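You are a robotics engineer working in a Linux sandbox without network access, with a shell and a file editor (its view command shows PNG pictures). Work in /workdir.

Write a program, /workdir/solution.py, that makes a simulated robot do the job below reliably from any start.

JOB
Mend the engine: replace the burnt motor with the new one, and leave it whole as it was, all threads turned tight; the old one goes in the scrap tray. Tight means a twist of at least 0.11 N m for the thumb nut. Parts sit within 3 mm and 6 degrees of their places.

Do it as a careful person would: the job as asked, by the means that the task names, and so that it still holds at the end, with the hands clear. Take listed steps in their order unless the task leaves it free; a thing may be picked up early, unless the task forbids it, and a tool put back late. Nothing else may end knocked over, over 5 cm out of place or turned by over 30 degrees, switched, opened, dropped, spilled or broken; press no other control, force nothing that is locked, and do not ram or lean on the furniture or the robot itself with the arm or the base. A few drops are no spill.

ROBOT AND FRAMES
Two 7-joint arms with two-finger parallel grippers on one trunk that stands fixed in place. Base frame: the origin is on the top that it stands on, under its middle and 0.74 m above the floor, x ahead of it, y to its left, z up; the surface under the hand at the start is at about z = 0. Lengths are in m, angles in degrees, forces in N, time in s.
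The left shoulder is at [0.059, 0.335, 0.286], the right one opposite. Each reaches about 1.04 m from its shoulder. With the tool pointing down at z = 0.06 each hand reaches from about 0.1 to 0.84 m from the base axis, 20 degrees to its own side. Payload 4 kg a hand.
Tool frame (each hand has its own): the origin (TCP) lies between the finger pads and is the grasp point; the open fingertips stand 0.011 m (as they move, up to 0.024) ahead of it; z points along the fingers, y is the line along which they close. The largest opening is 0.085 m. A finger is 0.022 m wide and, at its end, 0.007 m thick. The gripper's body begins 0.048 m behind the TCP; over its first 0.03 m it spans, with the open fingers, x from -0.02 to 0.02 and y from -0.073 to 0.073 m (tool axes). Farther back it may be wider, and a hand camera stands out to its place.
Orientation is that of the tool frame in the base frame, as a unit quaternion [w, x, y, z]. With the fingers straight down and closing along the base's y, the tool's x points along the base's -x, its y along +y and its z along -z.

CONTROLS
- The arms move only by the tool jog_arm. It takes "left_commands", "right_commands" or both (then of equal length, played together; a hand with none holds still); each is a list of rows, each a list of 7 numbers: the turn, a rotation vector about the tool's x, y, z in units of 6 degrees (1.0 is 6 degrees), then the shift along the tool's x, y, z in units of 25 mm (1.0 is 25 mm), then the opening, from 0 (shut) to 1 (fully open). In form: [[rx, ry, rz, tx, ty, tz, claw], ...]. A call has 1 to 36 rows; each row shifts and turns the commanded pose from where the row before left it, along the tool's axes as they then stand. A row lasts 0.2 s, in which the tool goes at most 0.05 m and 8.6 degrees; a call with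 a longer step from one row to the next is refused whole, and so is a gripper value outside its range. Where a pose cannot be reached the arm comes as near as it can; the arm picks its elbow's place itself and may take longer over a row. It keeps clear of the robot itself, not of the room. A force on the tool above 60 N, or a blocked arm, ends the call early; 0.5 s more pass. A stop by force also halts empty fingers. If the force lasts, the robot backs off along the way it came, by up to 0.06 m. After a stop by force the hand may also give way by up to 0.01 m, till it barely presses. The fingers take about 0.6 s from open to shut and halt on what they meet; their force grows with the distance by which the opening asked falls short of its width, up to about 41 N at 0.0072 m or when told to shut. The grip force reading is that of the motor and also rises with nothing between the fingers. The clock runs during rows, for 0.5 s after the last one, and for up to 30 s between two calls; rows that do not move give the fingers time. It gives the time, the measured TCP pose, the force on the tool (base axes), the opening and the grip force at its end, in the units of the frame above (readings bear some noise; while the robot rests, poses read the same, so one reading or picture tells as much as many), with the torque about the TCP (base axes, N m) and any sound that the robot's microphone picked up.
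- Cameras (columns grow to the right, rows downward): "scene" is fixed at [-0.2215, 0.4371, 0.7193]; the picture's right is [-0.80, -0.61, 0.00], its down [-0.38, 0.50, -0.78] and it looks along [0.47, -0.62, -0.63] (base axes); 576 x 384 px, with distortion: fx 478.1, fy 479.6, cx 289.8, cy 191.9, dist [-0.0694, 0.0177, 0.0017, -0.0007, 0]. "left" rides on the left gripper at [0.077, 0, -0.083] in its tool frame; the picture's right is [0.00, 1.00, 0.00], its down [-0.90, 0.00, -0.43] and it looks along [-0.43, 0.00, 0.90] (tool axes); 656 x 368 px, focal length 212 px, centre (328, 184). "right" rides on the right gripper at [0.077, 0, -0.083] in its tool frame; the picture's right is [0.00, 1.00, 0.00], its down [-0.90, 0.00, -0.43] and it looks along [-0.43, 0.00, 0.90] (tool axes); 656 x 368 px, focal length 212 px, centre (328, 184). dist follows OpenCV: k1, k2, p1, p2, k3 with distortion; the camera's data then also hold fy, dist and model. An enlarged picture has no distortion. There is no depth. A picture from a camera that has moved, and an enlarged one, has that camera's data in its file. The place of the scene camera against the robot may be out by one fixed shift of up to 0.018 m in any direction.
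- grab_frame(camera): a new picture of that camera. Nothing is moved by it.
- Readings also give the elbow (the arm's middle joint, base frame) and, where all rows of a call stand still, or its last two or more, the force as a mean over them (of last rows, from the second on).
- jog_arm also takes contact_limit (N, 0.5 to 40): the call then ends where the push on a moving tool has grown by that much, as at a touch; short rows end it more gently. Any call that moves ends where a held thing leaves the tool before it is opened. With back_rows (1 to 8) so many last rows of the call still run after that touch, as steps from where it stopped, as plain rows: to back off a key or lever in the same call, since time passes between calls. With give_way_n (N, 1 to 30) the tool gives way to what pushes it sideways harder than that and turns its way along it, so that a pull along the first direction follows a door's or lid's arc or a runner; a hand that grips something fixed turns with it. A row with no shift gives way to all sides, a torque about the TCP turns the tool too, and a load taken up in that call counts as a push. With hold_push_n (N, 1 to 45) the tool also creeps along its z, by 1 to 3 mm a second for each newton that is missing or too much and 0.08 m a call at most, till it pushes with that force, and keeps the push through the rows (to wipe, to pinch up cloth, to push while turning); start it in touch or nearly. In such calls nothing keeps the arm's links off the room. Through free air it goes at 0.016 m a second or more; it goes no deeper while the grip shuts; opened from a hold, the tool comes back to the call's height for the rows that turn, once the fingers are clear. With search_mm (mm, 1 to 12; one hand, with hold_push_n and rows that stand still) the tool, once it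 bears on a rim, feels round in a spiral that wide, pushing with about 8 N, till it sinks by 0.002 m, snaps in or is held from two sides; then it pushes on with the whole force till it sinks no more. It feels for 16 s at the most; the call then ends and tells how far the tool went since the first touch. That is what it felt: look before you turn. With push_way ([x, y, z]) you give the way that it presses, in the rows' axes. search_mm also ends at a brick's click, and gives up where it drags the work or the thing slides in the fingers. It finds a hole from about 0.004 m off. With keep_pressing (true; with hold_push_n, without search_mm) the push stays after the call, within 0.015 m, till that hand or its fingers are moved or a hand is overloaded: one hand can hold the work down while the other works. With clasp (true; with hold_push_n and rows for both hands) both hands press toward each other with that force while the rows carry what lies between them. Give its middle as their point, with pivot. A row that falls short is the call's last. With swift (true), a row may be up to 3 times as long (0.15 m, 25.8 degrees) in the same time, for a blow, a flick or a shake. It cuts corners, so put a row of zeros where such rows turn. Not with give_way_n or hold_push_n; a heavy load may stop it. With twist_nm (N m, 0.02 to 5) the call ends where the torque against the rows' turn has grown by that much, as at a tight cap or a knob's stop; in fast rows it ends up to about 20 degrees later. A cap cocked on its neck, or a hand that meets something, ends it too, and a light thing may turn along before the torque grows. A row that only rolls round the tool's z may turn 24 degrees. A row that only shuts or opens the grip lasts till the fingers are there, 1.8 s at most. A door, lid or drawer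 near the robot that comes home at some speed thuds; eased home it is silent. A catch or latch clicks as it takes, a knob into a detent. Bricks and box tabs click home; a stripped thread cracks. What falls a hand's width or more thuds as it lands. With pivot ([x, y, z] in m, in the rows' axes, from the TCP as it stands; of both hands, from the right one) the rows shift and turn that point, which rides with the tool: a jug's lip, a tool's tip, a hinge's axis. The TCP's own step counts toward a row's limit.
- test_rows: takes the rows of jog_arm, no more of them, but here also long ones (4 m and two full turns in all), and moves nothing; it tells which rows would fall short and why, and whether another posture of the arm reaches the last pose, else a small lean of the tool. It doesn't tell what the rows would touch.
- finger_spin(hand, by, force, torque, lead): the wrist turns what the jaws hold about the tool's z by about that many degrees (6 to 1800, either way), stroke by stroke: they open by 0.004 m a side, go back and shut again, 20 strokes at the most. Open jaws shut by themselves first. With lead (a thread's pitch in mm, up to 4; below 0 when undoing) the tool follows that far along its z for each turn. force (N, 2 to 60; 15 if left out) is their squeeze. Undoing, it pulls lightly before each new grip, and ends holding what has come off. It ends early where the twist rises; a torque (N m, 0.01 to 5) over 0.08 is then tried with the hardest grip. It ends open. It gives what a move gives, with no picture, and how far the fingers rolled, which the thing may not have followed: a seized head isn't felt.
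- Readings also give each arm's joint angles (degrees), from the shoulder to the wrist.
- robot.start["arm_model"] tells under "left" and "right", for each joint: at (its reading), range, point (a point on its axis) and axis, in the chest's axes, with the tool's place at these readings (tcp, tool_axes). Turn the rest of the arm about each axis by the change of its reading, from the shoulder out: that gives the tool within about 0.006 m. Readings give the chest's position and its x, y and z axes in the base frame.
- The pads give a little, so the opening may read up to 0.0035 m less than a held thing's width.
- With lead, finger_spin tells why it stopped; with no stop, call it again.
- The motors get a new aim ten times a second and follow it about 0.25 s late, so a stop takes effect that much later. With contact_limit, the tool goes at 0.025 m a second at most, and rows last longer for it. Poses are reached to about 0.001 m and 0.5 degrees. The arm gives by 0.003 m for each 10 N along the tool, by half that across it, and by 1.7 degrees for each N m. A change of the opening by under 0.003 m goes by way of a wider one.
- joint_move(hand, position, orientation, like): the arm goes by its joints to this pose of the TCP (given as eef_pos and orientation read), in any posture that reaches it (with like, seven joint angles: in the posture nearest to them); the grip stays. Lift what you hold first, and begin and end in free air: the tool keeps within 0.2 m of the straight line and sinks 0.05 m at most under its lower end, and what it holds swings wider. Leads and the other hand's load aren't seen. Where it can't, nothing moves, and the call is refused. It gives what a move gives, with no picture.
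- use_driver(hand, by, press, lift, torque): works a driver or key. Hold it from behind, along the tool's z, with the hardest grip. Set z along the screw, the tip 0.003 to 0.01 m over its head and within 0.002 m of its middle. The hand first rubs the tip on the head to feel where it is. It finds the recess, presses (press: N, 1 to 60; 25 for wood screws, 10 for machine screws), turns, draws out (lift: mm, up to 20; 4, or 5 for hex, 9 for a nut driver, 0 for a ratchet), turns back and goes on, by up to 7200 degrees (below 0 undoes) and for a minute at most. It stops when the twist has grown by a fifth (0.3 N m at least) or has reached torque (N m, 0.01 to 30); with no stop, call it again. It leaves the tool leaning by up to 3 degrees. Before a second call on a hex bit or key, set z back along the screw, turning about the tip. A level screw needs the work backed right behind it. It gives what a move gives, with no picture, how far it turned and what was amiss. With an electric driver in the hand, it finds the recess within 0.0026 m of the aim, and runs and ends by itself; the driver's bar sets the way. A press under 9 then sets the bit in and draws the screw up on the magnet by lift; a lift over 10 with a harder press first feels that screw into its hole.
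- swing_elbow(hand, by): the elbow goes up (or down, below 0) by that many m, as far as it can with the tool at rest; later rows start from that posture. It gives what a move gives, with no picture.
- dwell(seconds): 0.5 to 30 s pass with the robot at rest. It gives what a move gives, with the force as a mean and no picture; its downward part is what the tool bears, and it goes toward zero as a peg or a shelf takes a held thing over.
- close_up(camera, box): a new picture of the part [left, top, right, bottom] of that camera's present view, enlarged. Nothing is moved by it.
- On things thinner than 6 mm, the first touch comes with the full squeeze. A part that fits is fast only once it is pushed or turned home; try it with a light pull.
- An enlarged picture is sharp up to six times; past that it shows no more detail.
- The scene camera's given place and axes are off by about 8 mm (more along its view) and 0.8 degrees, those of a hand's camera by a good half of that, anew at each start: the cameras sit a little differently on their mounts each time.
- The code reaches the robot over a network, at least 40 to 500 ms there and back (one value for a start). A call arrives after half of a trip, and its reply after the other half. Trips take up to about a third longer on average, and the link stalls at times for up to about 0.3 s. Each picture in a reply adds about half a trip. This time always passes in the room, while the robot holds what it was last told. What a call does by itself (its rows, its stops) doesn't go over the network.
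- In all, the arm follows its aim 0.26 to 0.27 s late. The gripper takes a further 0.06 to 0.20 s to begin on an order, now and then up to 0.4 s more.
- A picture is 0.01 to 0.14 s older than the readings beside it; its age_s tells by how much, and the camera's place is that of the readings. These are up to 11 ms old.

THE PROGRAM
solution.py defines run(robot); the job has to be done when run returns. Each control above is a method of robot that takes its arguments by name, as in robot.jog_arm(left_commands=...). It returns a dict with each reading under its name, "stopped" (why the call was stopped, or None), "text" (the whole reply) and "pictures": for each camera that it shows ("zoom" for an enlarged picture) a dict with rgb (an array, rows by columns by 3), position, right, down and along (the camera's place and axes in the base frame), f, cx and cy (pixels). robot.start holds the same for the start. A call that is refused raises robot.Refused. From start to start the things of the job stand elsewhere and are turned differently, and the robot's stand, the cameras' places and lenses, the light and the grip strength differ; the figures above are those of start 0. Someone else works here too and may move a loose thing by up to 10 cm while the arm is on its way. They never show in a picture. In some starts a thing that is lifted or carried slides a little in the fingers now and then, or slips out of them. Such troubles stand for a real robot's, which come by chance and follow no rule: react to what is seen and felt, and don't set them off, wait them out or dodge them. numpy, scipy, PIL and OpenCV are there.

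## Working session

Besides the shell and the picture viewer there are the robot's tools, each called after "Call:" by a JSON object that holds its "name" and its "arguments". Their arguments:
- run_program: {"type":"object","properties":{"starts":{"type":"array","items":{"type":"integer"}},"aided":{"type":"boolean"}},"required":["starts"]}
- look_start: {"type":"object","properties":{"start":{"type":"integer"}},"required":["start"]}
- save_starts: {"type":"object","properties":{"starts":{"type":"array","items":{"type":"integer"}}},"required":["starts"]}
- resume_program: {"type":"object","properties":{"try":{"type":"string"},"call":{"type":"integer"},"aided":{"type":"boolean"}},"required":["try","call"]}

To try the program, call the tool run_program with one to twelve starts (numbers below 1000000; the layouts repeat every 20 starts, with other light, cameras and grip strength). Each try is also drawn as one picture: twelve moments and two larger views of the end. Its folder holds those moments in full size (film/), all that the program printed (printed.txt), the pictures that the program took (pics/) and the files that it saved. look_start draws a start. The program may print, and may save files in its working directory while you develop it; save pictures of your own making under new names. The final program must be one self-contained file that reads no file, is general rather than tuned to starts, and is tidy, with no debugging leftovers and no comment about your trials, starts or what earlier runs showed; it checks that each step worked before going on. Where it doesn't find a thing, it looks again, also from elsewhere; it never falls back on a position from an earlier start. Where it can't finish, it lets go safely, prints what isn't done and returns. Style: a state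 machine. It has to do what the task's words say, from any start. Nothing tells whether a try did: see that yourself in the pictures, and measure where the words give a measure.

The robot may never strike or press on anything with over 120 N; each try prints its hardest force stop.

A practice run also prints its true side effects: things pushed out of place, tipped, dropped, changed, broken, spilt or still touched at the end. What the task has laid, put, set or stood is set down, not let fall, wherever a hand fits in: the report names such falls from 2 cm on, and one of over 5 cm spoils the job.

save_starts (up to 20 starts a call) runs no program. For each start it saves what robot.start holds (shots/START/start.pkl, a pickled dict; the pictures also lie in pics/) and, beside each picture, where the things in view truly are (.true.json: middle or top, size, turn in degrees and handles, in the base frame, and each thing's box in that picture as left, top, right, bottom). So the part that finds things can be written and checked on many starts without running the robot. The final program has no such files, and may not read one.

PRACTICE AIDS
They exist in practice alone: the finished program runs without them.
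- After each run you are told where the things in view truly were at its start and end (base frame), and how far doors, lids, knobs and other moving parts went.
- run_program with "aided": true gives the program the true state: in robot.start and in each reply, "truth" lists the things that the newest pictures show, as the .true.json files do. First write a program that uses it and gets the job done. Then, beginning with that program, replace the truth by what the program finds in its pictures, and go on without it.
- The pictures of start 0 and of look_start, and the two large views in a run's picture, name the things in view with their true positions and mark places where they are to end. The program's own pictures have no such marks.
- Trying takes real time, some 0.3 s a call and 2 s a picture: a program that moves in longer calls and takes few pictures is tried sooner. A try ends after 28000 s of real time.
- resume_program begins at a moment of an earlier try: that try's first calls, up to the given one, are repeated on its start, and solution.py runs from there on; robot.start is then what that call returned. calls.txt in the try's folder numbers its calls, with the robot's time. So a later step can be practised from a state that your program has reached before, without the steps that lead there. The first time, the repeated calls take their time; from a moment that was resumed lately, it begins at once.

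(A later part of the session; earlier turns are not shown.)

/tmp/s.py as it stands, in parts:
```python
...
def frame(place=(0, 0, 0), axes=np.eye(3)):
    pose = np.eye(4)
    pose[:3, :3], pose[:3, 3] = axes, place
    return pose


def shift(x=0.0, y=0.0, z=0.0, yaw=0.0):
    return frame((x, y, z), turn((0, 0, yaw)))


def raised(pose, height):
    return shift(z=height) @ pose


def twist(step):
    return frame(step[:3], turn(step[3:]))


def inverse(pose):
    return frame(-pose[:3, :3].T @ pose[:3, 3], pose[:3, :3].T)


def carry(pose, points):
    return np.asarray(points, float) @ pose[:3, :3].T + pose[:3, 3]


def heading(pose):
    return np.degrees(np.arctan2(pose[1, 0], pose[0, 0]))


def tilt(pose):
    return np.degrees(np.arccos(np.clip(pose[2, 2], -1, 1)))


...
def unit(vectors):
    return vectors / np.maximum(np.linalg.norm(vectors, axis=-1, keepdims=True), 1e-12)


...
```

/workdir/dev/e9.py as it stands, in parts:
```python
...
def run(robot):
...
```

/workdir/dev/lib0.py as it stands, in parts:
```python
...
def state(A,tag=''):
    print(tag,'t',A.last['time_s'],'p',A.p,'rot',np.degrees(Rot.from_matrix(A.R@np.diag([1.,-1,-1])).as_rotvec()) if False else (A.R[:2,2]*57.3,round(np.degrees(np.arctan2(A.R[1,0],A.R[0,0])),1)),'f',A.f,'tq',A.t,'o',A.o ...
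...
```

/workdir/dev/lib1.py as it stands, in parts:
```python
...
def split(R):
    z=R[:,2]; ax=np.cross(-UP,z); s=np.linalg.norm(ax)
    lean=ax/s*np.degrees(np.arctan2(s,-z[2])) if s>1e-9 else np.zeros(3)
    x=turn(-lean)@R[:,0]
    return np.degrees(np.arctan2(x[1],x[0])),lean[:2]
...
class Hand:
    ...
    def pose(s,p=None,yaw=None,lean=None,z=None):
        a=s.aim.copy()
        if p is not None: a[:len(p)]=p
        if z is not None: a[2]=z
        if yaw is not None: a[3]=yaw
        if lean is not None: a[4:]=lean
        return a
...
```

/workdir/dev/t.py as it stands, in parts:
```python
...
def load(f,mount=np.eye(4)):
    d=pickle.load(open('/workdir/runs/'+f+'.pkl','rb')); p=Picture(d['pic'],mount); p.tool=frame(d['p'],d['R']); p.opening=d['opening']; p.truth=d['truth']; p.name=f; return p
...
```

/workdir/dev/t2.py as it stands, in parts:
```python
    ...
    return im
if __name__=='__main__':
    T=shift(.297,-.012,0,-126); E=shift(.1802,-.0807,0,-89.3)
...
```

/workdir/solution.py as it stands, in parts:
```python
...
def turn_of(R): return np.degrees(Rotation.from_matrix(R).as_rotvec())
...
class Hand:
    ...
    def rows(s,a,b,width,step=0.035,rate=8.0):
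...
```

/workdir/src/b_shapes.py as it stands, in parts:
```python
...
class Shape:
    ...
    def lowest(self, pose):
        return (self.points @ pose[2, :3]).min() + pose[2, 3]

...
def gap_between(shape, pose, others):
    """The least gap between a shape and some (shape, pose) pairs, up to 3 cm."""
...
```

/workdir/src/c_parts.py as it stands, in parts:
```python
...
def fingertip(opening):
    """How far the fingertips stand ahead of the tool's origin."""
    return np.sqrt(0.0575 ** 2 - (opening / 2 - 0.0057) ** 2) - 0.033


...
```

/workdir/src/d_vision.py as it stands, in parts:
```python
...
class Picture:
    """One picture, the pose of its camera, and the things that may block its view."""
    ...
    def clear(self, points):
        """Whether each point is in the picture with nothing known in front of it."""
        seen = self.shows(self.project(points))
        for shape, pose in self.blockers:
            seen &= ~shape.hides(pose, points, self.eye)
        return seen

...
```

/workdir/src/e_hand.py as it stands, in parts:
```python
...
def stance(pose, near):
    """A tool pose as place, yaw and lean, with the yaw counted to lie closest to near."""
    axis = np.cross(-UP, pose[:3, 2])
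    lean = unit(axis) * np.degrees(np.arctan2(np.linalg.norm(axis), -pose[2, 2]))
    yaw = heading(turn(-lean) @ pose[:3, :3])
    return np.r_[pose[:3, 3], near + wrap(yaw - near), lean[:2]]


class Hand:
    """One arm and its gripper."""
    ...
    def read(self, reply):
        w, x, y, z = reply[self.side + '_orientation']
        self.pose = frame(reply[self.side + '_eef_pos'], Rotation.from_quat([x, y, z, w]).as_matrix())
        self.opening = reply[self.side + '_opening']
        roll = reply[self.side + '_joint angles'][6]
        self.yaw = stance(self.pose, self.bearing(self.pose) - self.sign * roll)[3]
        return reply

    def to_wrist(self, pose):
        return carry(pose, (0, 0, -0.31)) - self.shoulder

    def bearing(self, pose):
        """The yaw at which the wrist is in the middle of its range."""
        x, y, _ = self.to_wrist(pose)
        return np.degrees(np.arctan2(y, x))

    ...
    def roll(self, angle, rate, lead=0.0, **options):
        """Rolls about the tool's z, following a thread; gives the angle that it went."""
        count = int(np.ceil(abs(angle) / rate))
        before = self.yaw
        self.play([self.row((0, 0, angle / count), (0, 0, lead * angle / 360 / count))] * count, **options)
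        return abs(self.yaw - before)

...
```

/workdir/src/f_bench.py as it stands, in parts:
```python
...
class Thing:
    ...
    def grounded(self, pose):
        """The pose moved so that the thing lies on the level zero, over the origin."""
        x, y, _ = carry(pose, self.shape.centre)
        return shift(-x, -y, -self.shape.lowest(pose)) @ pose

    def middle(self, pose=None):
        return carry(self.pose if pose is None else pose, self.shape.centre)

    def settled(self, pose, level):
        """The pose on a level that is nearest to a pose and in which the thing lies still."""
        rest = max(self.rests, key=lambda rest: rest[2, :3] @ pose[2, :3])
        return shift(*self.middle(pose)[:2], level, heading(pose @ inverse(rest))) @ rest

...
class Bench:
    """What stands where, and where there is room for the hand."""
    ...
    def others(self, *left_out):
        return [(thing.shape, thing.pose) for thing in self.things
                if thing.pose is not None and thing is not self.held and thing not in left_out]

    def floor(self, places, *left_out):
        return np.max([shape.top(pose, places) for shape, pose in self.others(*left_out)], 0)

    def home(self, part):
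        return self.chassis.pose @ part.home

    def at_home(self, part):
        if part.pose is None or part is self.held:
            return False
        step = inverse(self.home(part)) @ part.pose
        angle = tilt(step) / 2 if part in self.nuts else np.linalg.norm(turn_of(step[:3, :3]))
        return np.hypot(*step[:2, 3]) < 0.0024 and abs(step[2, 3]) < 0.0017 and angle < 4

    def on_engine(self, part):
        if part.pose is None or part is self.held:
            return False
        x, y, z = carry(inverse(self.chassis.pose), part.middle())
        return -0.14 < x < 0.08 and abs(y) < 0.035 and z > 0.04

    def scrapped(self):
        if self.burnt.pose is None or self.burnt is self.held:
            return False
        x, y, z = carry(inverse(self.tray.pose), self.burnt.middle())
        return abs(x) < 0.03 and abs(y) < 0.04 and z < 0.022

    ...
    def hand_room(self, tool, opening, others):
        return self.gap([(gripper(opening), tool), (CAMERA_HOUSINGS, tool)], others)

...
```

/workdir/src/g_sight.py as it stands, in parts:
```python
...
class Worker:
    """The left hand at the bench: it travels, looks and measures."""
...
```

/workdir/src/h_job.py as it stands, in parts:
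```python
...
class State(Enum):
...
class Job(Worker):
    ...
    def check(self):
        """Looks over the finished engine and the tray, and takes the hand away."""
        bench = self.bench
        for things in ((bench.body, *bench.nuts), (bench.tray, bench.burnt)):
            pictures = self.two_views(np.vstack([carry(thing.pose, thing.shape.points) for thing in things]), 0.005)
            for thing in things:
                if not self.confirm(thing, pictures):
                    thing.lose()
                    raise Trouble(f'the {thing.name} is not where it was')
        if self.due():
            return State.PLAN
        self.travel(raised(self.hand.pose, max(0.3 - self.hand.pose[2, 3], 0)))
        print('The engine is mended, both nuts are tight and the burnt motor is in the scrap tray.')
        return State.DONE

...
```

View /workdir/dev/m1.png

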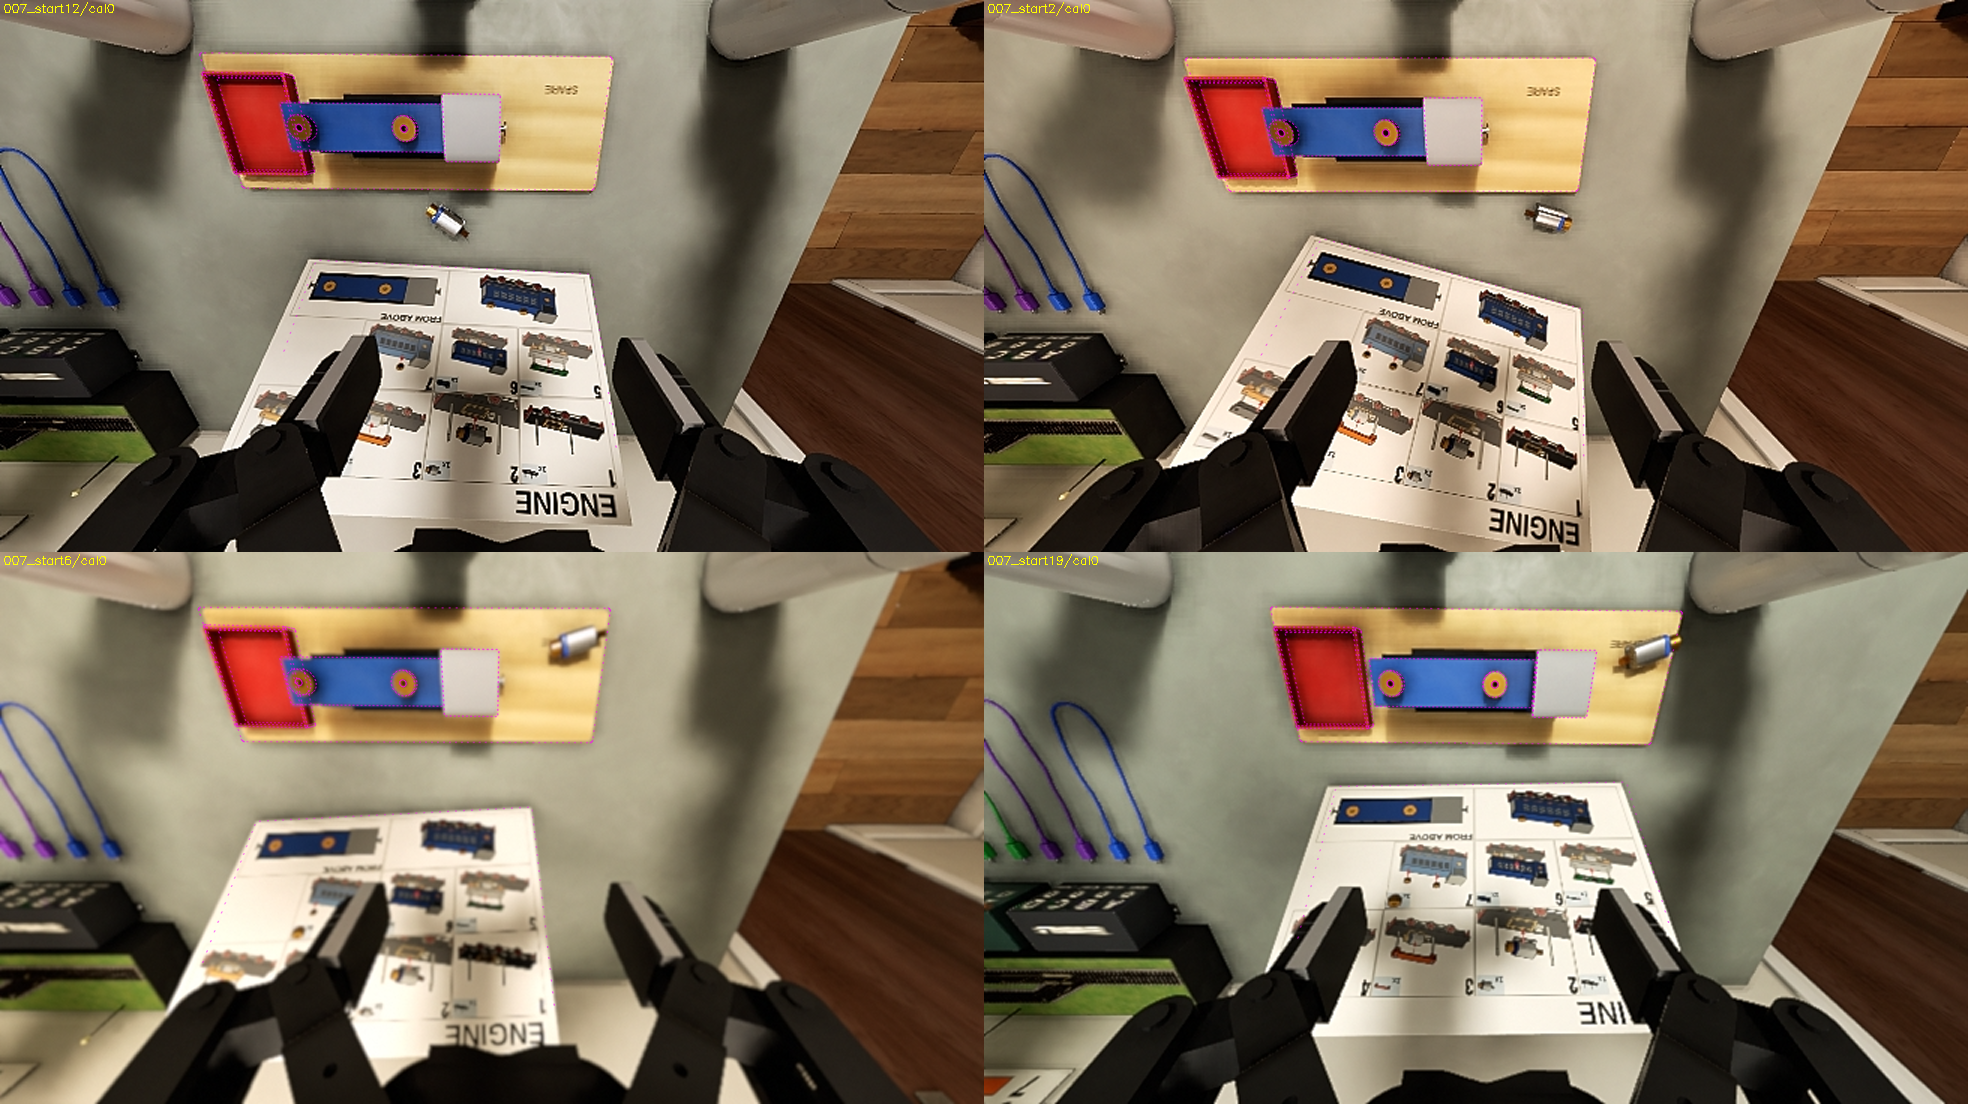

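```bash
cd /workdir; cat > dev/fake.py <<'E'
import glob,json,pickle,sys,time,traceback
exec(''.join(open(f).read() for f in sorted(glob.glob('/workdir/src/*.py'))))
np.set_printoptions(precision=3,suppress=True,linewidth=200)
CAM=frame((0.077,0,-0.083),np.c_[(0,1,0),unit(np.array([-0.9026,0,-0.4304])),unit(np.array([-0.4304,0,0.9026]))])
class Fake:
    class Refused(Exception): pass
    def __init__(s,n,motor=None):
        st=pickle.load(open(f'/workdir/shots/{n}/start.pkl','rb')); s.start=st
        T={}
        for f in glob.glob(f'/workdir/shots/{n}/pics/*.true.json'):
            for t in json.load(open(f))['things']: T[t['name']]=t
        s.h={k:Hand(s,k) for k in ('left','right')}; s.t=0; s.open=0.085; s.held=None; s.hits=set(); s.pics=0
        b=s.b=Bench(s.h['left']); y0=T['scrap tray']['centre'][1]+0.18
        E=shift(0.18,y0-0.031,0,-90); b.chassis.pose=b.board.pose=b.wall.pose=E; b.tray.pose=E@shift(.149,0,.009)
        for p in (b.burnt,*b.stack[1:]): p.pose=b.home(p)
        t=T['engine leaflet']; b.leaflet.pose=shift(*t['centre'][:2],0,t['yaw'])
        x,y,yaw,ti=motor or MOT[n]; c=np.array([[x,y,0.]])
        rest=b.motor.rests[1] if ti==90 else b.motor.rests[3] if ti==180 else b.motor.rests[0]
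        b.motor.pose=shift(x,y,b.floor(c)[0],yaw)@rest
        if 5<ti<40:
            o=[shift(x,y,0,yaw)@b.motor.grounded(twist([0,0,0,*v])) for v in ((ti,0,0),(-ti,0,0),(0,ti,0),(0,-ti,0))]
            b.motor.pose=max(o,key=lambda p:gap_between(NEW_MOTOR,p,[(SERVICE_BOARD,E)]))
    def reply(s,stopped=None,**k):
        d=dict(stopped=stopped,time_s=s.t,text='every row is in reach rose to the torque',**k)
        for side,h in s.h.items():
            x,y,z,w=Rotation.from_matrix(h.pose[:3,:3]).as_quat()
            d.update({side+'_eef_pos':h.pose[:3,3].copy(),side+'_orientation':[w,x,y,z],side+'_opening':s.open if side=='left' else .085,side+'_joint angles':[0]*6+[h.sign*(h.bearing(h.pose)-h.yaw)]})
        return d
    def test_rows(s,**k): return s.reply()
    def finger_spin(s,**k): s.open=0.03; s.held=None; s.t+=10; return s.reply()
    def pic(s,box):
        P=s.h['left'].pose@CAM; k=656/(box[2]-box[0]); s.pics+=1
        return dict(rgb=np.full((368,656,3),128,np.uint8),position=P[:3,3],right=P[:3,0],down=P[:3,1],along=P[:3,2],f=211.5*k,cx=(328-box[0])*k,cy=(184-box[1])*k)
    def grab_frame(s,camera): return s.reply(pictures={'left':s.pic([0,0,656,368])})
    def close_up(s,camera,box):
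        assert box[0]>=0 and box[1]>=0 and box[2]<=656 and box[3]<=368,box
        return s.reply(pictures={'zoom':s.pic(box)})
    def fingers(s,w):
        h=s.h['left']; b=s.b
        if s.held and w>s.open+0.001:
            p=s.held; s.held=None
            if not b.on_engine(p): p.pose=p.settled(p.pose,b.floor(p.middle()[None],p)[0])
        if s.held: return
        if w<s.open:
            for p in (*b.stack[::-1],b.burnt):
                if np.linalg.norm(p.middle()-h.pose[:3,3])>0.08: continue
                g=np.stack(np.meshgrid(np.linspace(-.011,.011,9),np.arange(-.042,.0421,.0005),np.linspace(-.01,fingertip(s.open)+0.001,12)),-1).reshape(-1,3)
                g=g[p.shape.gap(p.pose,carry(h.pose,g))<=1e-5]
                if len(g) and np.ptp(g[:,1])>max(w,0.008): s.open=np.ptp(g[:,1]); s.held=p; s.inh=inverse(h.pose)@p.pose; return
        s.open=w
    def jog_arm(s,contact_limit=None,twist_nm=None,hold_push_n=None,search_mm=None,**k):
        (key,rows),=k.items(); side=key.split('_')[0]; h=s.h[side]; b=s.b; s.t+=0.8
        assert 1<=len(rows)<=36
        for r in rows:
            r=np.array(r); step=np.r_[r[3:6]*.025,r[:3]*6]; roll=np.allclose(step[3:5],0) and np.allclose(step[:2],0)
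            assert np.linalg.norm(step[:3])<=0.05 and np.linalg.norm(step[3:])<=(24 if roll else 8.6),r
            if side=='left': s.fingers(r[6]*.085)
            s.t+=max(0.2,np.linalg.norm(step[:3])/0.025 if contact_limit else 0)
            new=h.pose@twist(step); p=s.held if side=='left' else None
            if p in b.nuts and b.on_engine(p) and p.pose[2,3]<0.1125:
                if abs(step[5])>5:
                    p.turns=max(p.turns+step[5]/360,0)
                    if p.turns>6.1 and twist_nm: p.turns=6.1; return s.reply('twist')
                    h.pose=new; h.yaw=stance(new,h.yaw)[3]; p.pose=p.pose.copy(); p.pose[2,3]=0.106+(6.1-p.turns)*PITCH; s.inh=inverse(new)@p.pose; continue
                if p.turns>0:
                    if contact_limit: return s.reply('contact')
                    p=None
            stop=None
            if p:
                q=new@s.inh
                if b.on_engine(p) and np.linalg.norm((b.home(p)-q)[:2,3])<0.003: low=p.home[2,3]+(0.0049 if p in b.nuts else 0)-q[2,3]
                else: low=b.floor(p.middle(q)[None],p)[0]-p.shape.lowest(q)
                if low>0.0002 and new[2,3]<h.pose[2,3] and contact_limit: new=raised(new,low); stop='contact'
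                p.pose=new@s.inh
                if not b.on_engine(p) and gap_between(p.shape,p.pose,b.others(p))<-0.002: s.hits.add(('load',p.name))
            h.pose=new; h.yaw=stance(new,h.yaw)[3]
            if side=='left':
                if b.hand_room(new,s.open,b.others(s.held))<-0.002: s.hits.add(('hand',JOB.part and JOB.part.name))
                if abs(h.yaw-h.bearing(new))>190 or not 0.243<np.linalg.norm(h.to_wrist(new))<0.73: s.hits.add(('range',JOB.part and JOB.part.name))
            if stop: return s.reply(stop)
        return s.reply()
MOT={0:(.271,.145,155,15),1:(.289,.201,94,90),2:(.287,.147,74,90),3:(.275,.119,138,14),4:(.114,.183,-136,0),5:(.192,.224,-173,0),6:(.138,.149,-74,0),7:(.247,.286,-49,0),8:(.092,.116,61,19),9:(.245,.168,82,0),10:(.303,.145,76,0),11:(.282,.128,90,90),12:(.297,-.012,-126,0),13:(.267,.09,154,18),14:(.103,.188,-40,0),15:(.123,.187,18,0),16:(.314,.027,-87,0),17:(.07,.022,81,90),18:(.05,.1,-132,0),19:(.147,.247,109,0)}
def best_of(shape,guesses,pictures,freedom,blur=0,keep=0,pivot=None):
    if shape in (ENGINE,NUT_PAIR): return [(0.8,R.b.chassis.pose)]
    G=[g for g in guesses if len(g)]
    if not G: return []
    G=np.vstack(G)[:,:3,3]; c=[t for t in R.b.things if t.shape is shape]
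    t=min(c,key=lambda t:np.linalg.norm(G-t.pose[:3,3],axis=1).min())
    vis=np.mean([p.clear(carry(t.pose,shape.points)).mean() for p in pictures])
    if vis<0.15 and VERB: print('   poor view',t.name,round(vis,2))
    return [(0.8 if np.linalg.norm(G-t.pose[:3,3],axis=1).min()<0.02 else 0.1,t.pose)]
def refine(shape,pose,*a,**k): return pose
Picture.likeness=lambda s,c:np.ones((368,656),np.float32)
def sightings(self,thing,picture,centre,radius):
    t=next(t for t in R.b.things if t.name==thing.name); picture.blockers=picture.own_blockers+self.bench.others(thing)
    return [t.pose] if np.linalg.norm(t.middle()-centre)<radius and picture.clear(t.middle()[None])[0] else []
Worker.sightings=sightings
_step=Job.step
def step(self,state):
    t=time.time(); t0=R.t; r=_step(self,state)
    if state is not State.PLAN:
        TRACE.append(state.name[:3]+':'+(self.part.name[:3] if self.part else ''))
        if VERB or time.time()-t>4: print(f'  {state.name} {self.part and self.part.name} -> {r.name} cpu {time.time()-t:.1f} robot {R.t-t0:.0f} hand',stance(self.hand.pose,self.hand.yaw),self.bench.held and (self.bench.hold.width,self.bench.hold.ready))
    return r
Job.step=step
VERB='-v' in sys.argv
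if __name__=='__main__':
  for a in sys.argv[1:]:
    if a=='-v': continue
    v=eval(a); n,m=(v,None) if isinstance(v,int) else (v[0],v[1:])
    R=Fake(n,m); JOB=Job(R); TRACE=[]; t=time.time()
    try: JOB.run()
    except Exception: traceback.print_exc()
    print(a,'robot',round(R.t),'cpu',round(time.time()-t),'pics',R.pics,'hits',R.hits,[p.name for p in R.b.stack if not R.b.at_home(p)],R.b.scrapped(),' '.join(x for x in TRACE if 'new' in x),flush=True)
E
OMP_NUM_THREADS=1 timeout 500 python3 dev/fake.py -v 12
```

```text
Traceback (most recent call last):
  File "/workdir/dev/fake.py", line 111, in <module>
    R=Fake(n,m); JOB=Job(R); TRACE=[]; t=time.time()
  File "/workdir/dev/fake.py", line 13, in __init__
    b=s.b=Bench(s.h['left']); y0=T['scrap tray']['centre'][1]+0.18
                                 ~^^^^^^^^^^^^^^
KeyError: 'scrap tray'
```

```bash
cd /workdir; sed -i "s/y0=T\['scrap tray'\]\['centre'\]\[1\]+0.18/y0=0 if n in (5,7,15) else -0.05 if n in (2,4,6,8,9,11,12) else 0.05/" dev/fake.py; OMP_NUM_THREADS=1 timeout 500 python3 dev/fake.py -v 12
```

```text
  SURVEY None -> PLAN cpu 0.3 robot 31 hand [  0.45    0.379   0.26  -90.      0.     -0.   ] None
  UNSCREW front nut -> PLAN cpu 0.5 robot 78 hand [ 0.18  -0.129  0.156 94.651  0.    -0.   ] (0.022, True)
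  LAY_ASIDE front nut -> PLAN cpu 0.2 robot 4 hand [ 0.47   0.279  0.062 90.     0.    -0.   ] (0.022, np.False_)
  LAY_ASIDE front nut -> PLAN cpu 0.1 robot 9 hand [ 0.47   0.279  0.112 94.651  0.    -0.   ] None
  UNSCREW rear nut -> PLAN cpu 0.6 robot 84 hand [ 0.18  -0.033  0.156 98.293  0.    -0.   ] (0.022, True)
  LAY_ASIDE rear nut -> PLAN cpu 0.2 robot 6 hand [  0.42    0.279   0.062 -90.      0.     -0.   ] (0.022, np.False_)
  LAY_ASIDE rear nut -> PLAN cpu 0.3 robot 15 hand [ 0.42   0.279  0.112 98.293  0.    -0.   ] None
  PICK body -> PLAN cpu 0.3 robot 14 hand [  0.18   -0.05    0.188 -90.      0.     -0.   ] (0.042, np.True_)
  LAY_ASIDE body -> PLAN cpu 0.6 robot 13 hand [  0.615   0.372   0.135 -90.      0.     -0.   ] None
  PICK circuit board -> PLAN cpu 0.3 robot 11 hand [  0.18   -0.081   0.157 -90.      0.     -0.   ] (0.03, np.True_)
  LAY_ASIDE circuit board -> PLAN cpu 0.3 robot 12 hand [  0.52    0.379   0.111 -90.      0.     -0.   ] None
  PICK ballast block -> PLAN cpu 0.3 robot 11 hand [  0.18   -0.081   0.154 -90.      0.     -0.   ] (0.034, np.True_)
  LAY_ASIDE ballast block -> PLAN cpu 0.3 robot 11 hand [  0.463   0.379   0.11  -90.      0.     -0.   ] None
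  PICK clamp -> PLAN cpu 0.6 robot 11 hand [  0.18   -0.081   0.16  -90.      0.     -0.   ] (0.024, np.True_)
  LAY_ASIDE clamp -> PLAN cpu 0.3 robot 11 hand [  0.41    0.379   0.116 -90.      0.     -0.   ] None
  PICK burnt motor -> PLAN cpu 0.4 robot 10 hand [  0.18   -0.081   0.09  -90.      0.     -0.   ] (0.024, np.True_)
  SCRAP burnt motor -> PLAN cpu 0.2 robot 11 hand [  0.18   -0.231   0.13  -90.      0.     -0.   ] None
  FIND new motor -> PLAN cpu 0.3 robot 11 hand [ 0.345 -0.013  0.123 90.     0.    -0.   ] None
  MEASURE new motor -> PLAN cpu 0.2 robot 7 hand [  0.23   -0.081   0.193 -90.      0.     -0.   ] None
  PICK new motor -> PLAN cpu 0.1 robot 8 hand [   0.296   -0.013    0.047 -126.       0.      -0.   ] (0.024, np.True_)
  FIT new motor -> MEASURE cpu 0.1 robot 9 hand [  0.18   -0.081   0.075 -90.      0.     -0.   ] None
  MEASURE new motor -> PLAN cpu 0.2 robot 5 hand [  0.13   -0.081   0.193 -90.      0.     -0.   ] None
  PICK clamp -> PLAN cpu 0.2 robot 11 hand [  0.41    0.379   0.046 -90.      0.     -0.   ] (0.024, np.True_)
  FIT clamp -> MEASURE cpu 0.2 robot 11 hand [  0.18   -0.081   0.09  -90.      0.     -0.   ] None
  MEASURE clamp -> PLAN cpu 0.1 robot 4 hand [  0.13   -0.081   0.193 -90.      0.     -0.   ] None
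  PICK ballast block -> PLAN cpu 0.2 robot 11 hand [  0.463   0.379   0.04  -90.      0.     -0.   ] (0.034, np.True_)
  FIT ballast block -> MEASURE cpu 0.2 robot 10 hand [  0.18   -0.081   0.099 -90.      0.     -0.   ] None
  MEASURE ballast block -> PLAN cpu 0.1 robot 4 hand [  0.13   -0.081   0.193 -90.      0.     -0.   ] None
  PICK circuit board -> PLAN cpu 0.2 robot 11 hand [  0.52    0.379   0.041 -90.      0.     -0.   ] (0.03, np.True_)
  FIT circuit board -> MEASURE cpu 0.2 robot 10 hand [  0.18   -0.081   0.112 -90.      0.     -0.   ] None
  MEASURE circuit board -> PLAN cpu 0.1 robot 4 hand [  0.13   -0.081   0.193 -90.      0.     -0.   ] None
  PICK body -> PLAN cpu 0.2 robot 11 hand [  0.615   0.372   0.075 -90.      0.     -0.   ] (0.042, np.True_)
  FIT body -> MEASURE cpu 0.4 robot 13 hand [  0.18   -0.05    0.103 -90.      0.     -0.   ] None
  MEASURE body -> PLAN cpu 0.2 robot 5 hand [  0.13   -0.081   0.193 -90.      0.     -0.   ] None
  PICK rear nut -> PLAN cpu 0.2 robot 11 hand [  0.42    0.279   0.051 -90.      0.     -0.   ] (0.022, np.True_)
  FIT rear nut -> SCREW_DOWN cpu 0.2 robot 14 hand [   0.18    -0.033    0.136 -241.707    0.      -0.   ] None
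  SCREW_DOWN rear nut -> TIGHTEN cpu 0.3 robot 66 hand [  0.18   -0.033   0.132 -49.533   0.     -0.   ] None
  TIGHTEN rear nut -> MEASURE cpu 0.0 robot 14 hand [  0.18   -0.033   0.132 -11.707   0.     -0.   ] None
  MEASURE rear nut -> PLAN cpu 0.1 robot 5 hand [ 0.18  -0.131  0.193  0.     0.    -0.   ] None
  PICK front nut -> PLAN cpu 0.3 robot 11 hand [   0.47     0.279    0.058 -120.       0.      -0.   ] (0.022, np.True_)
  FIT front nut -> SCREW_DOWN cpu 0.2 robot 15 hand [   0.18    -0.129    0.138 -245.349    0.      -0.   ] None
  SCREW_DOWN front nut -> TIGHTEN cpu 0.3 robot 67 hand [  0.18   -0.129   0.132 -53.175   0.     -0.   ] None
  TIGHTEN front nut -> MEASURE cpu 0.0 robot 14 hand [  0.18   -0.129   0.132 -15.349   0.     -0.   ] None
   poor view chassis 0.14
  MEASURE front nut -> PLAN cpu 0.1 robot 5 hand [ 0.18  -0.031  0.193  0.     0.    -0.   ] None
The engine is mended, both nuts are tight and the burnt motor is in the scrap tray.
  CHECK None -> DONE cpu 0.3 robot 11 hand [ 0.23 -0.23  0.3  90.    0.   -0.  ] None
12 robot 722 cpu 11 pics 68 hits set() [] True FIN:new MEA:new PIC:new FIT:new MEA:new
```

```bash
cd /workdir; python3 - <<'E'
def sub(f,a,b):
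    s=open(f).read(); assert a in s,(f,a); open(f,'w').write(s.replace(a,b,1))
sub('dev/fake.py',"    vis=np.mean","""    if shape is NUT and tilt(t.pose)<5:
        g=[g for g in guesses if len(g)][0][0]
        return [(0.8 if np.linalg.norm(G-t.pose[:3,3],axis=1).min()<0.02 else 0.1,t.pose@shift(yaw=heading(g)-heading(t.pose)))]
    vis=np.mean""")
sub('src/e_hand.py',"count = int(np.ceil(abs(angle) / rate))","count = 1 + int(abs(angle) / rate - 1e-6)")
E
export OMP_NUM_THREADS=1; (timeout 550 python3 dev/fake.py 0 1 2 3 4 5 6 7 8 9 > /tmp/f1 2>&1 &  timeout 550 python3 dev/fake.py 10 11 13 14 15 16 17 18 19 > /tmp/f2 2>&1; wait); cat /tmp/f1 /tmp/f2 | grep -v "^The engine is" | cut -c1-260
```

```text
0 robot 694 cpu 11 pics 66 hits set() [] True FIN:new MEA:new PIC:new FIT:new MEA:new
1 robot 714 cpu 11 pics 69 hits set() [] True FIN:new MEA:new PIC:new LAY:new PIC:new FIT:new MEA:new
2 robot 716 cpu 10 pics 69 hits set() [] True FIN:new MEA:new PIC:new LAY:new PIC:new FIT:new MEA:new
3 robot 695 cpu 12 pics 66 hits set() [] True FIN:new MEA:new PIC:new FIT:new MEA:new
4 robot 715 cpu 10 pics 69 hits set() [] True FIN:new MEA:new PIC:new LAY:new PIC:new FIT:new MEA:new
5 robot 717 cpu 10 pics 69 hits set() [] True FIN:new MEA:new PIC:new LAY:new PIC:new FIT:new MEA:new
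6 robot 722 cpu 10 pics 69 hits set() [] True FIN:new MEA:new PIC:new LAY:new PIC:new FIT:new MEA:new
7 robot 720 cpu 11 pics 69 hits set() [] True FIN:new MEA:new PIC:new LAY:new PIC:new FIT:new MEA:new
8 robot 732 cpu 10 pics 69 hits set() [] True FIN:new MEA:new PIC:new LAY:new PIC:new FIT:new MEA:new
9 robot 700 cpu 9 pics 66 hits set() [] True FIN:new MEA:new PIC:new FIT:new MEA:new
10 robot 693 cpu 12 pics 66 hits set() [] True FIN:new MEA:new PIC:new FIT:new MEA:new
11 robot 749 cpu 11 pics 72 hits set() [] True FIN:new MEA:new PIC:new LAY:new PIC:new LAY:new PIC:new FIT:new MEA:new
13 robot 704 cpu 12 pics 66 hits set() [] True FIN:new MEA:new PIC:new FIT:new MEA:new
14 robot 730 cpu 13 pics 69 hits {('load', 'new motor')} [] True FIN:new MEA:new PIC:new LAY:new PIC:new FIT:new MEA:new
15 robot 730 cpu 12 pics 69 hits set() [] True FIN:new MEA:new PIC:new LAY:new PIC:new FIT:new MEA:new
16 robot 687 cpu 10 pics 67 hits set() [] True FIN:new MEA:new PIC:new FIT:new MEA:new
17 robot 738 cpu 12 pics 72 hits set() [] True FIN:new MEA:new PIC:new LAY:new PIC:new FIT:new MEA:new
18 robot 728 cpu 13 pics 69 hits set() [] True FIN:new MEA:new PIC:new LAY:new PIC:new FIT:new MEA:new
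19 robot 726 cpu 13 pics 69 hits set() [] True FIN:new MEA:new PIC:new LAY:new PIC:new FIT:new MEA:new
```

```bash
cd /workdir; df -h . | tail -1; ls runs/010_start12/pics | head -8; cat runs/010_start12/pics/$(ls runs/010_start12/pics | grep json | sed -n 5p) | head -c 700; echo; du -sh runs/*; grep -n -m3 close_up runs/010_start12/calls.txt; ls runs/010_start12/pics | grep zoom | head -4; ls runs/007_start12/pics | head -12
```

```text
/dev/vda        252G  1.8G   80G   3% /
306_zoom.json
306_zoom.png
319_left.json
319_left.png
321_left.json
321_left.png
333_left.json
333_left.png
{"position": [0.1799, -0.1582, 0.234], "right": [-0.9999, -0.0099, 0.0018], "down": [-0.0082, 0.9054, 0.4245], "along": [-0.0058, 0.4244, -0.9055], "f": 211.5, "cx": 328.0, "cy": 184.0, "age_s": 0.086}
7.3M	runs/002_start19
11M	runs/003_start19
9.4M	runs/004_start19
12M	runs/005_start19
12M	runs/005_start6
28M	runs/006_start5
22M	runs/007_start12
22M	runs/007_start19
22M	runs/007_start2
21M	runs/007_start6
48M	runs/008_start12
26M	runs/009_start12
21M	runs/010_start12
18M	runs/011_start19
19M	runs/011_start2
18M	runs/011_start6
109:109 316.6 s close_up
113:113 318.8 s close_up
116:116 322.4 s close_up
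306_zoom.json
306_zoom.png
406_zoom.json
406_zoom.png
000_left.json
000_left.png
000_right.json
000_right.png
000_scene.json
000_scene.png
005_left.json
005_left.png
008_left.json
008_left.png
010_left.json
010_left.png
```

```bash
cd /workdir; cat > dev/hooks.py <<'E'


# ======================================================= development hooks
import pickle, time, base64, traceback
np.set_printoptions(precision=4, suppress=True, linewidth=200)
LOG = open('log.txt', 'a')
def log(*a): print(*a, file=LOG, flush=True)
NAMES = {'body': ('engine body', (-.033, 0, .042)), 'clamp': ('motor clamp', (0, 0, .0075)), 'ballast block': ('ballast block', (0, 0, .006)),
         'circuit board': ('circuit board', (0, 0, .006)), 'front nut': ('thumb nut', (0, 0, .008)), 'rear nut': ('thumb nut', (0, 0, .008)),
         'new motor': ('new motor', (-.001, 0, .013)), 'burnt motor': ('burnt motor', (-.001, 0, .013)), 'chassis': ('engine chassis', (-.031, 0, .062)),
         'scrap tray': ('scrap tray', (0, 0, .01)), 'service board': ('service board', (-.031, 0, .011))}
class Proxy:
    def __init__(s, robot, calls=0): s.r = robot; s.start = robot.start; s.Refused = robot.Refused; s.calls = calls; s.last = robot.start; s.truth = []
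    def __getattr__(s, k):
        def f(**a):
            s.calls += 1
            d = getattr(s.r, k)(**a)
            if 'time_s' in d: s.last = d
            if k == 'close_up': s.truth = d.get('truth', []); s.pic = d['pictures']['zoom']
            if k == 'jog_arm':
                side = 'left' if 'left_commands' in a else 'right'; rows = a.pop(side + '_commands')
                w, x, y, z = d[side + '_orientation']; st = stance(frame(d[side + '_eef_pos'], Rotation.from_quat([x, y, z, w]).as_matrix()), -90)
                log(f"    #{s.calls} {d['time_s']} {side[0]} {len(rows)}r w{rows[-1][6]*85:.0f} {a or ''} at {(st[:3]*1000).round(1)} {st[3:].round(1)} f{d[side+'_ft_force']} tz{d[side+'_ft_torque'][2]} o{d[side+'_opening']*1000:.1f} q7 {d[side+'_joint angles'][6]} {(d['stopped'] or '')[:150].replace('the commanded pose is now the measured one','')}", *[l for l in d['text'].split('\n') if 'sound' in l[:20] or 'hear' in l[:20]])
            elif k == 'test_rows':
                if 'every row is in reach' not in d['text']: log('    test_rows', d['text'][:400])
            elif k == 'finger_spin': log(f"    #{s.calls} {d['time_s']} spin", d['text'].split('truth')[0].split('\n')[-3:], d['left_eef_pos'], d['left_opening'])
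            return d
        return f
def versus(thing, pose, truth):
    if pose is None: return 'none'
    name, c = NAMES.get(thing.name, (None, (0, 0, 0))); c = carry(pose, c)
    s = f"{(c*1000).round(1)} yaw {heading(pose):.1f} tilt {tilt(pose):.1f}"
    t = [t for t in truth if t['name'] == name]
    if t:
        t = min(t, key=lambda t: np.linalg.norm(c - t['centre'])); s += f" | ERR {((c - t['centre'])*1000).round(1)} true yaw {t['yaw']} tilt {t['tilt']}"
    return s
_look, _fits, _step, _calibrate = Worker.look, Worker.fits, Job.step, calibrate
def look(self, *a, **k):
    p = _look(self, *a, **k); p.number = ROBOT.calls; p.truth = ROBOT.truth
    pickle.dump(dict(pic=ROBOT.pic, p=self.hand.pose[:3, 3], R=self.hand.pose[:3, :3], opening=self.hand.opening, truth=ROBOT.truth, mount=self.mount), open(f'p{p.number}.pkl', 'wb'))
    return p
FITS = []
def fits(self, thing, guesses, pictures, freedom, **k):
    t = time.process_time(); r = _fits(self, thing, guesses, pictures, freedom, **k); who = traceback.extract_stack()[-2].name
    log(f"  FIT {who} {thing.name} pics {[p.number for p in pictures]} n {sum(map(len, guesses))} marks {[round(m, 2) for m, _ in r[:4]]}", versus(thing, r[0][1], pictures[-1].truth), f'cpu {time.process_time()-t:.1f}')
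    FITS.append(dict(who=who, name=thing.name, pics=[p.number for p in pictures], prior=thing.pose, found=r[:4], freedom=freedom, options=k, held=self.bench.held and self.bench.held.name, poses={t.name: t.pose for t in self.bench.things}))
    pickle.dump(FITS, open('fits.pkl', 'wb'))
    return r
def calibrate(pictures, seen, engine):
    m, e = _calibrate(pictures, seen, engine); log('  CAL', len(pictures), (m[:3, 3] * 1000).round(1), turn_of(m[:3, :3]).round(2), 'engine', (e[:2, 3] * 1000).round(1), round(heading(e), 2)); return m, e
def snapshot(self):
    b = self.bench
    return dict(things={t.name: {k: getattr(t, k) for k in ('pose', 'last', 'turns', 'tight') if hasattr(t, k)} for t in b.things}, held=b.held and b.held.name, hold=b.hold and tuple(b.hold),
                mount=self.mount, room=b.spare_room and b.spare_room.number, measured=self.engine_measured, width=self.hand.width, calls=ROBOT.calls)
def step(self, state):
    if state is State.PLAN and self.surveyed: pickle.dump(snapshot(self), open(f's{ROBOT.calls}.pkl', 'wb'))
    else: log(f"{state.name} {self.part and self.part.name} #{ROBOT.calls} t {ROBOT.last['time_s']}")
    if STOP and STOP(self, state): return State.DONE
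    r = _step(self, state)
    if state is State.PICK and self.bench.held: log('  HOLD', self.bench.hold.width, self.bench.hold.ready, (self.bench.hold.tool[:3, 3] * 1000).round(1), stance(self.bench.hold.tool, 0)[3:].round(1))
    return r
Worker.look, Worker.fits, Job.step = look, fits, step
_print = print
def print(*a, **k):
    _print(*a, **k)
    if 'file' not in k: log('!!', *a)
STOP = SNAP = None
def run(robot):
    global ROBOT
    ROBOT = Proxy(robot)
    job = Job(ROBOT)
    if not SNAP: job.run()
    else:
        s = pickle.loads(base64.b64decode(SNAP)); b = job.bench; ROBOT.calls += s['calls']
        for t in b.things:
            t.__dict__.update(s['things'][t.name])
            if t.name == s['held']: b.held, b.hold = t, Hold(*s['hold'])
        job.mount, job.engine_measured, job.hand.width, job.surveyed = s['mount'], s['measured'], s['width'], True
        s['roompic']['rgb'] = cv2.imdecode(s['roompic']['rgb'], 1); b.spare_room = Picture(s['roompic'], job.mount); b.spare_room.number = s['room']
        state = State.PLAN
        while state is not State.DONE: state = job.step(state)
    log('END', ROBOT.last['time_s'])
E
cat > dev/build.py <<'E'
import sys,glob,pickle,base64,cv2
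src=''.join(open(f).read() for f in sorted(glob.glob('/workdir/src/*.py')))
a=sys.argv[1:]
if a and a[0]=='dev':
    src+=open('/workdir/dev/hooks.py').read()
    for x in a[1:]:
        if x.endswith('.pkl'):
            s=pickle.load(open(x,'rb')); d=x.rsplit('/',1)[0]; st=d.split('_')[-1]
            f=[g for g in [f"{d}/p{s['room']}.pkl"]+sorted(glob.glob(f"/workdir/runs/*_{st}/p{s['room']}.pkl")) if glob.glob(g)][0]
            pic=dict(pickle.load(open(f,'rb'))['pic']); pic['rgb']=cv2.imencode('.jpg',pic['rgb'],[cv2.IMWRITE_JPEG_QUALITY,92])[1]; s['roompic']=pic
            src+=f"SNAP={base64.b64encode(pickle.dumps(s))!r}\n"; print('resume at',s['calls'])
        elif x.endswith('.py'): src+=open(x).read()
        else: src+=f'STOP=lambda job,state:{x}\n'
compile(src,'solution.py','exec'); open('/workdir/solution.py','w').write(src)
E
python3 dev/build.py dev
```

```text
(no output)
```

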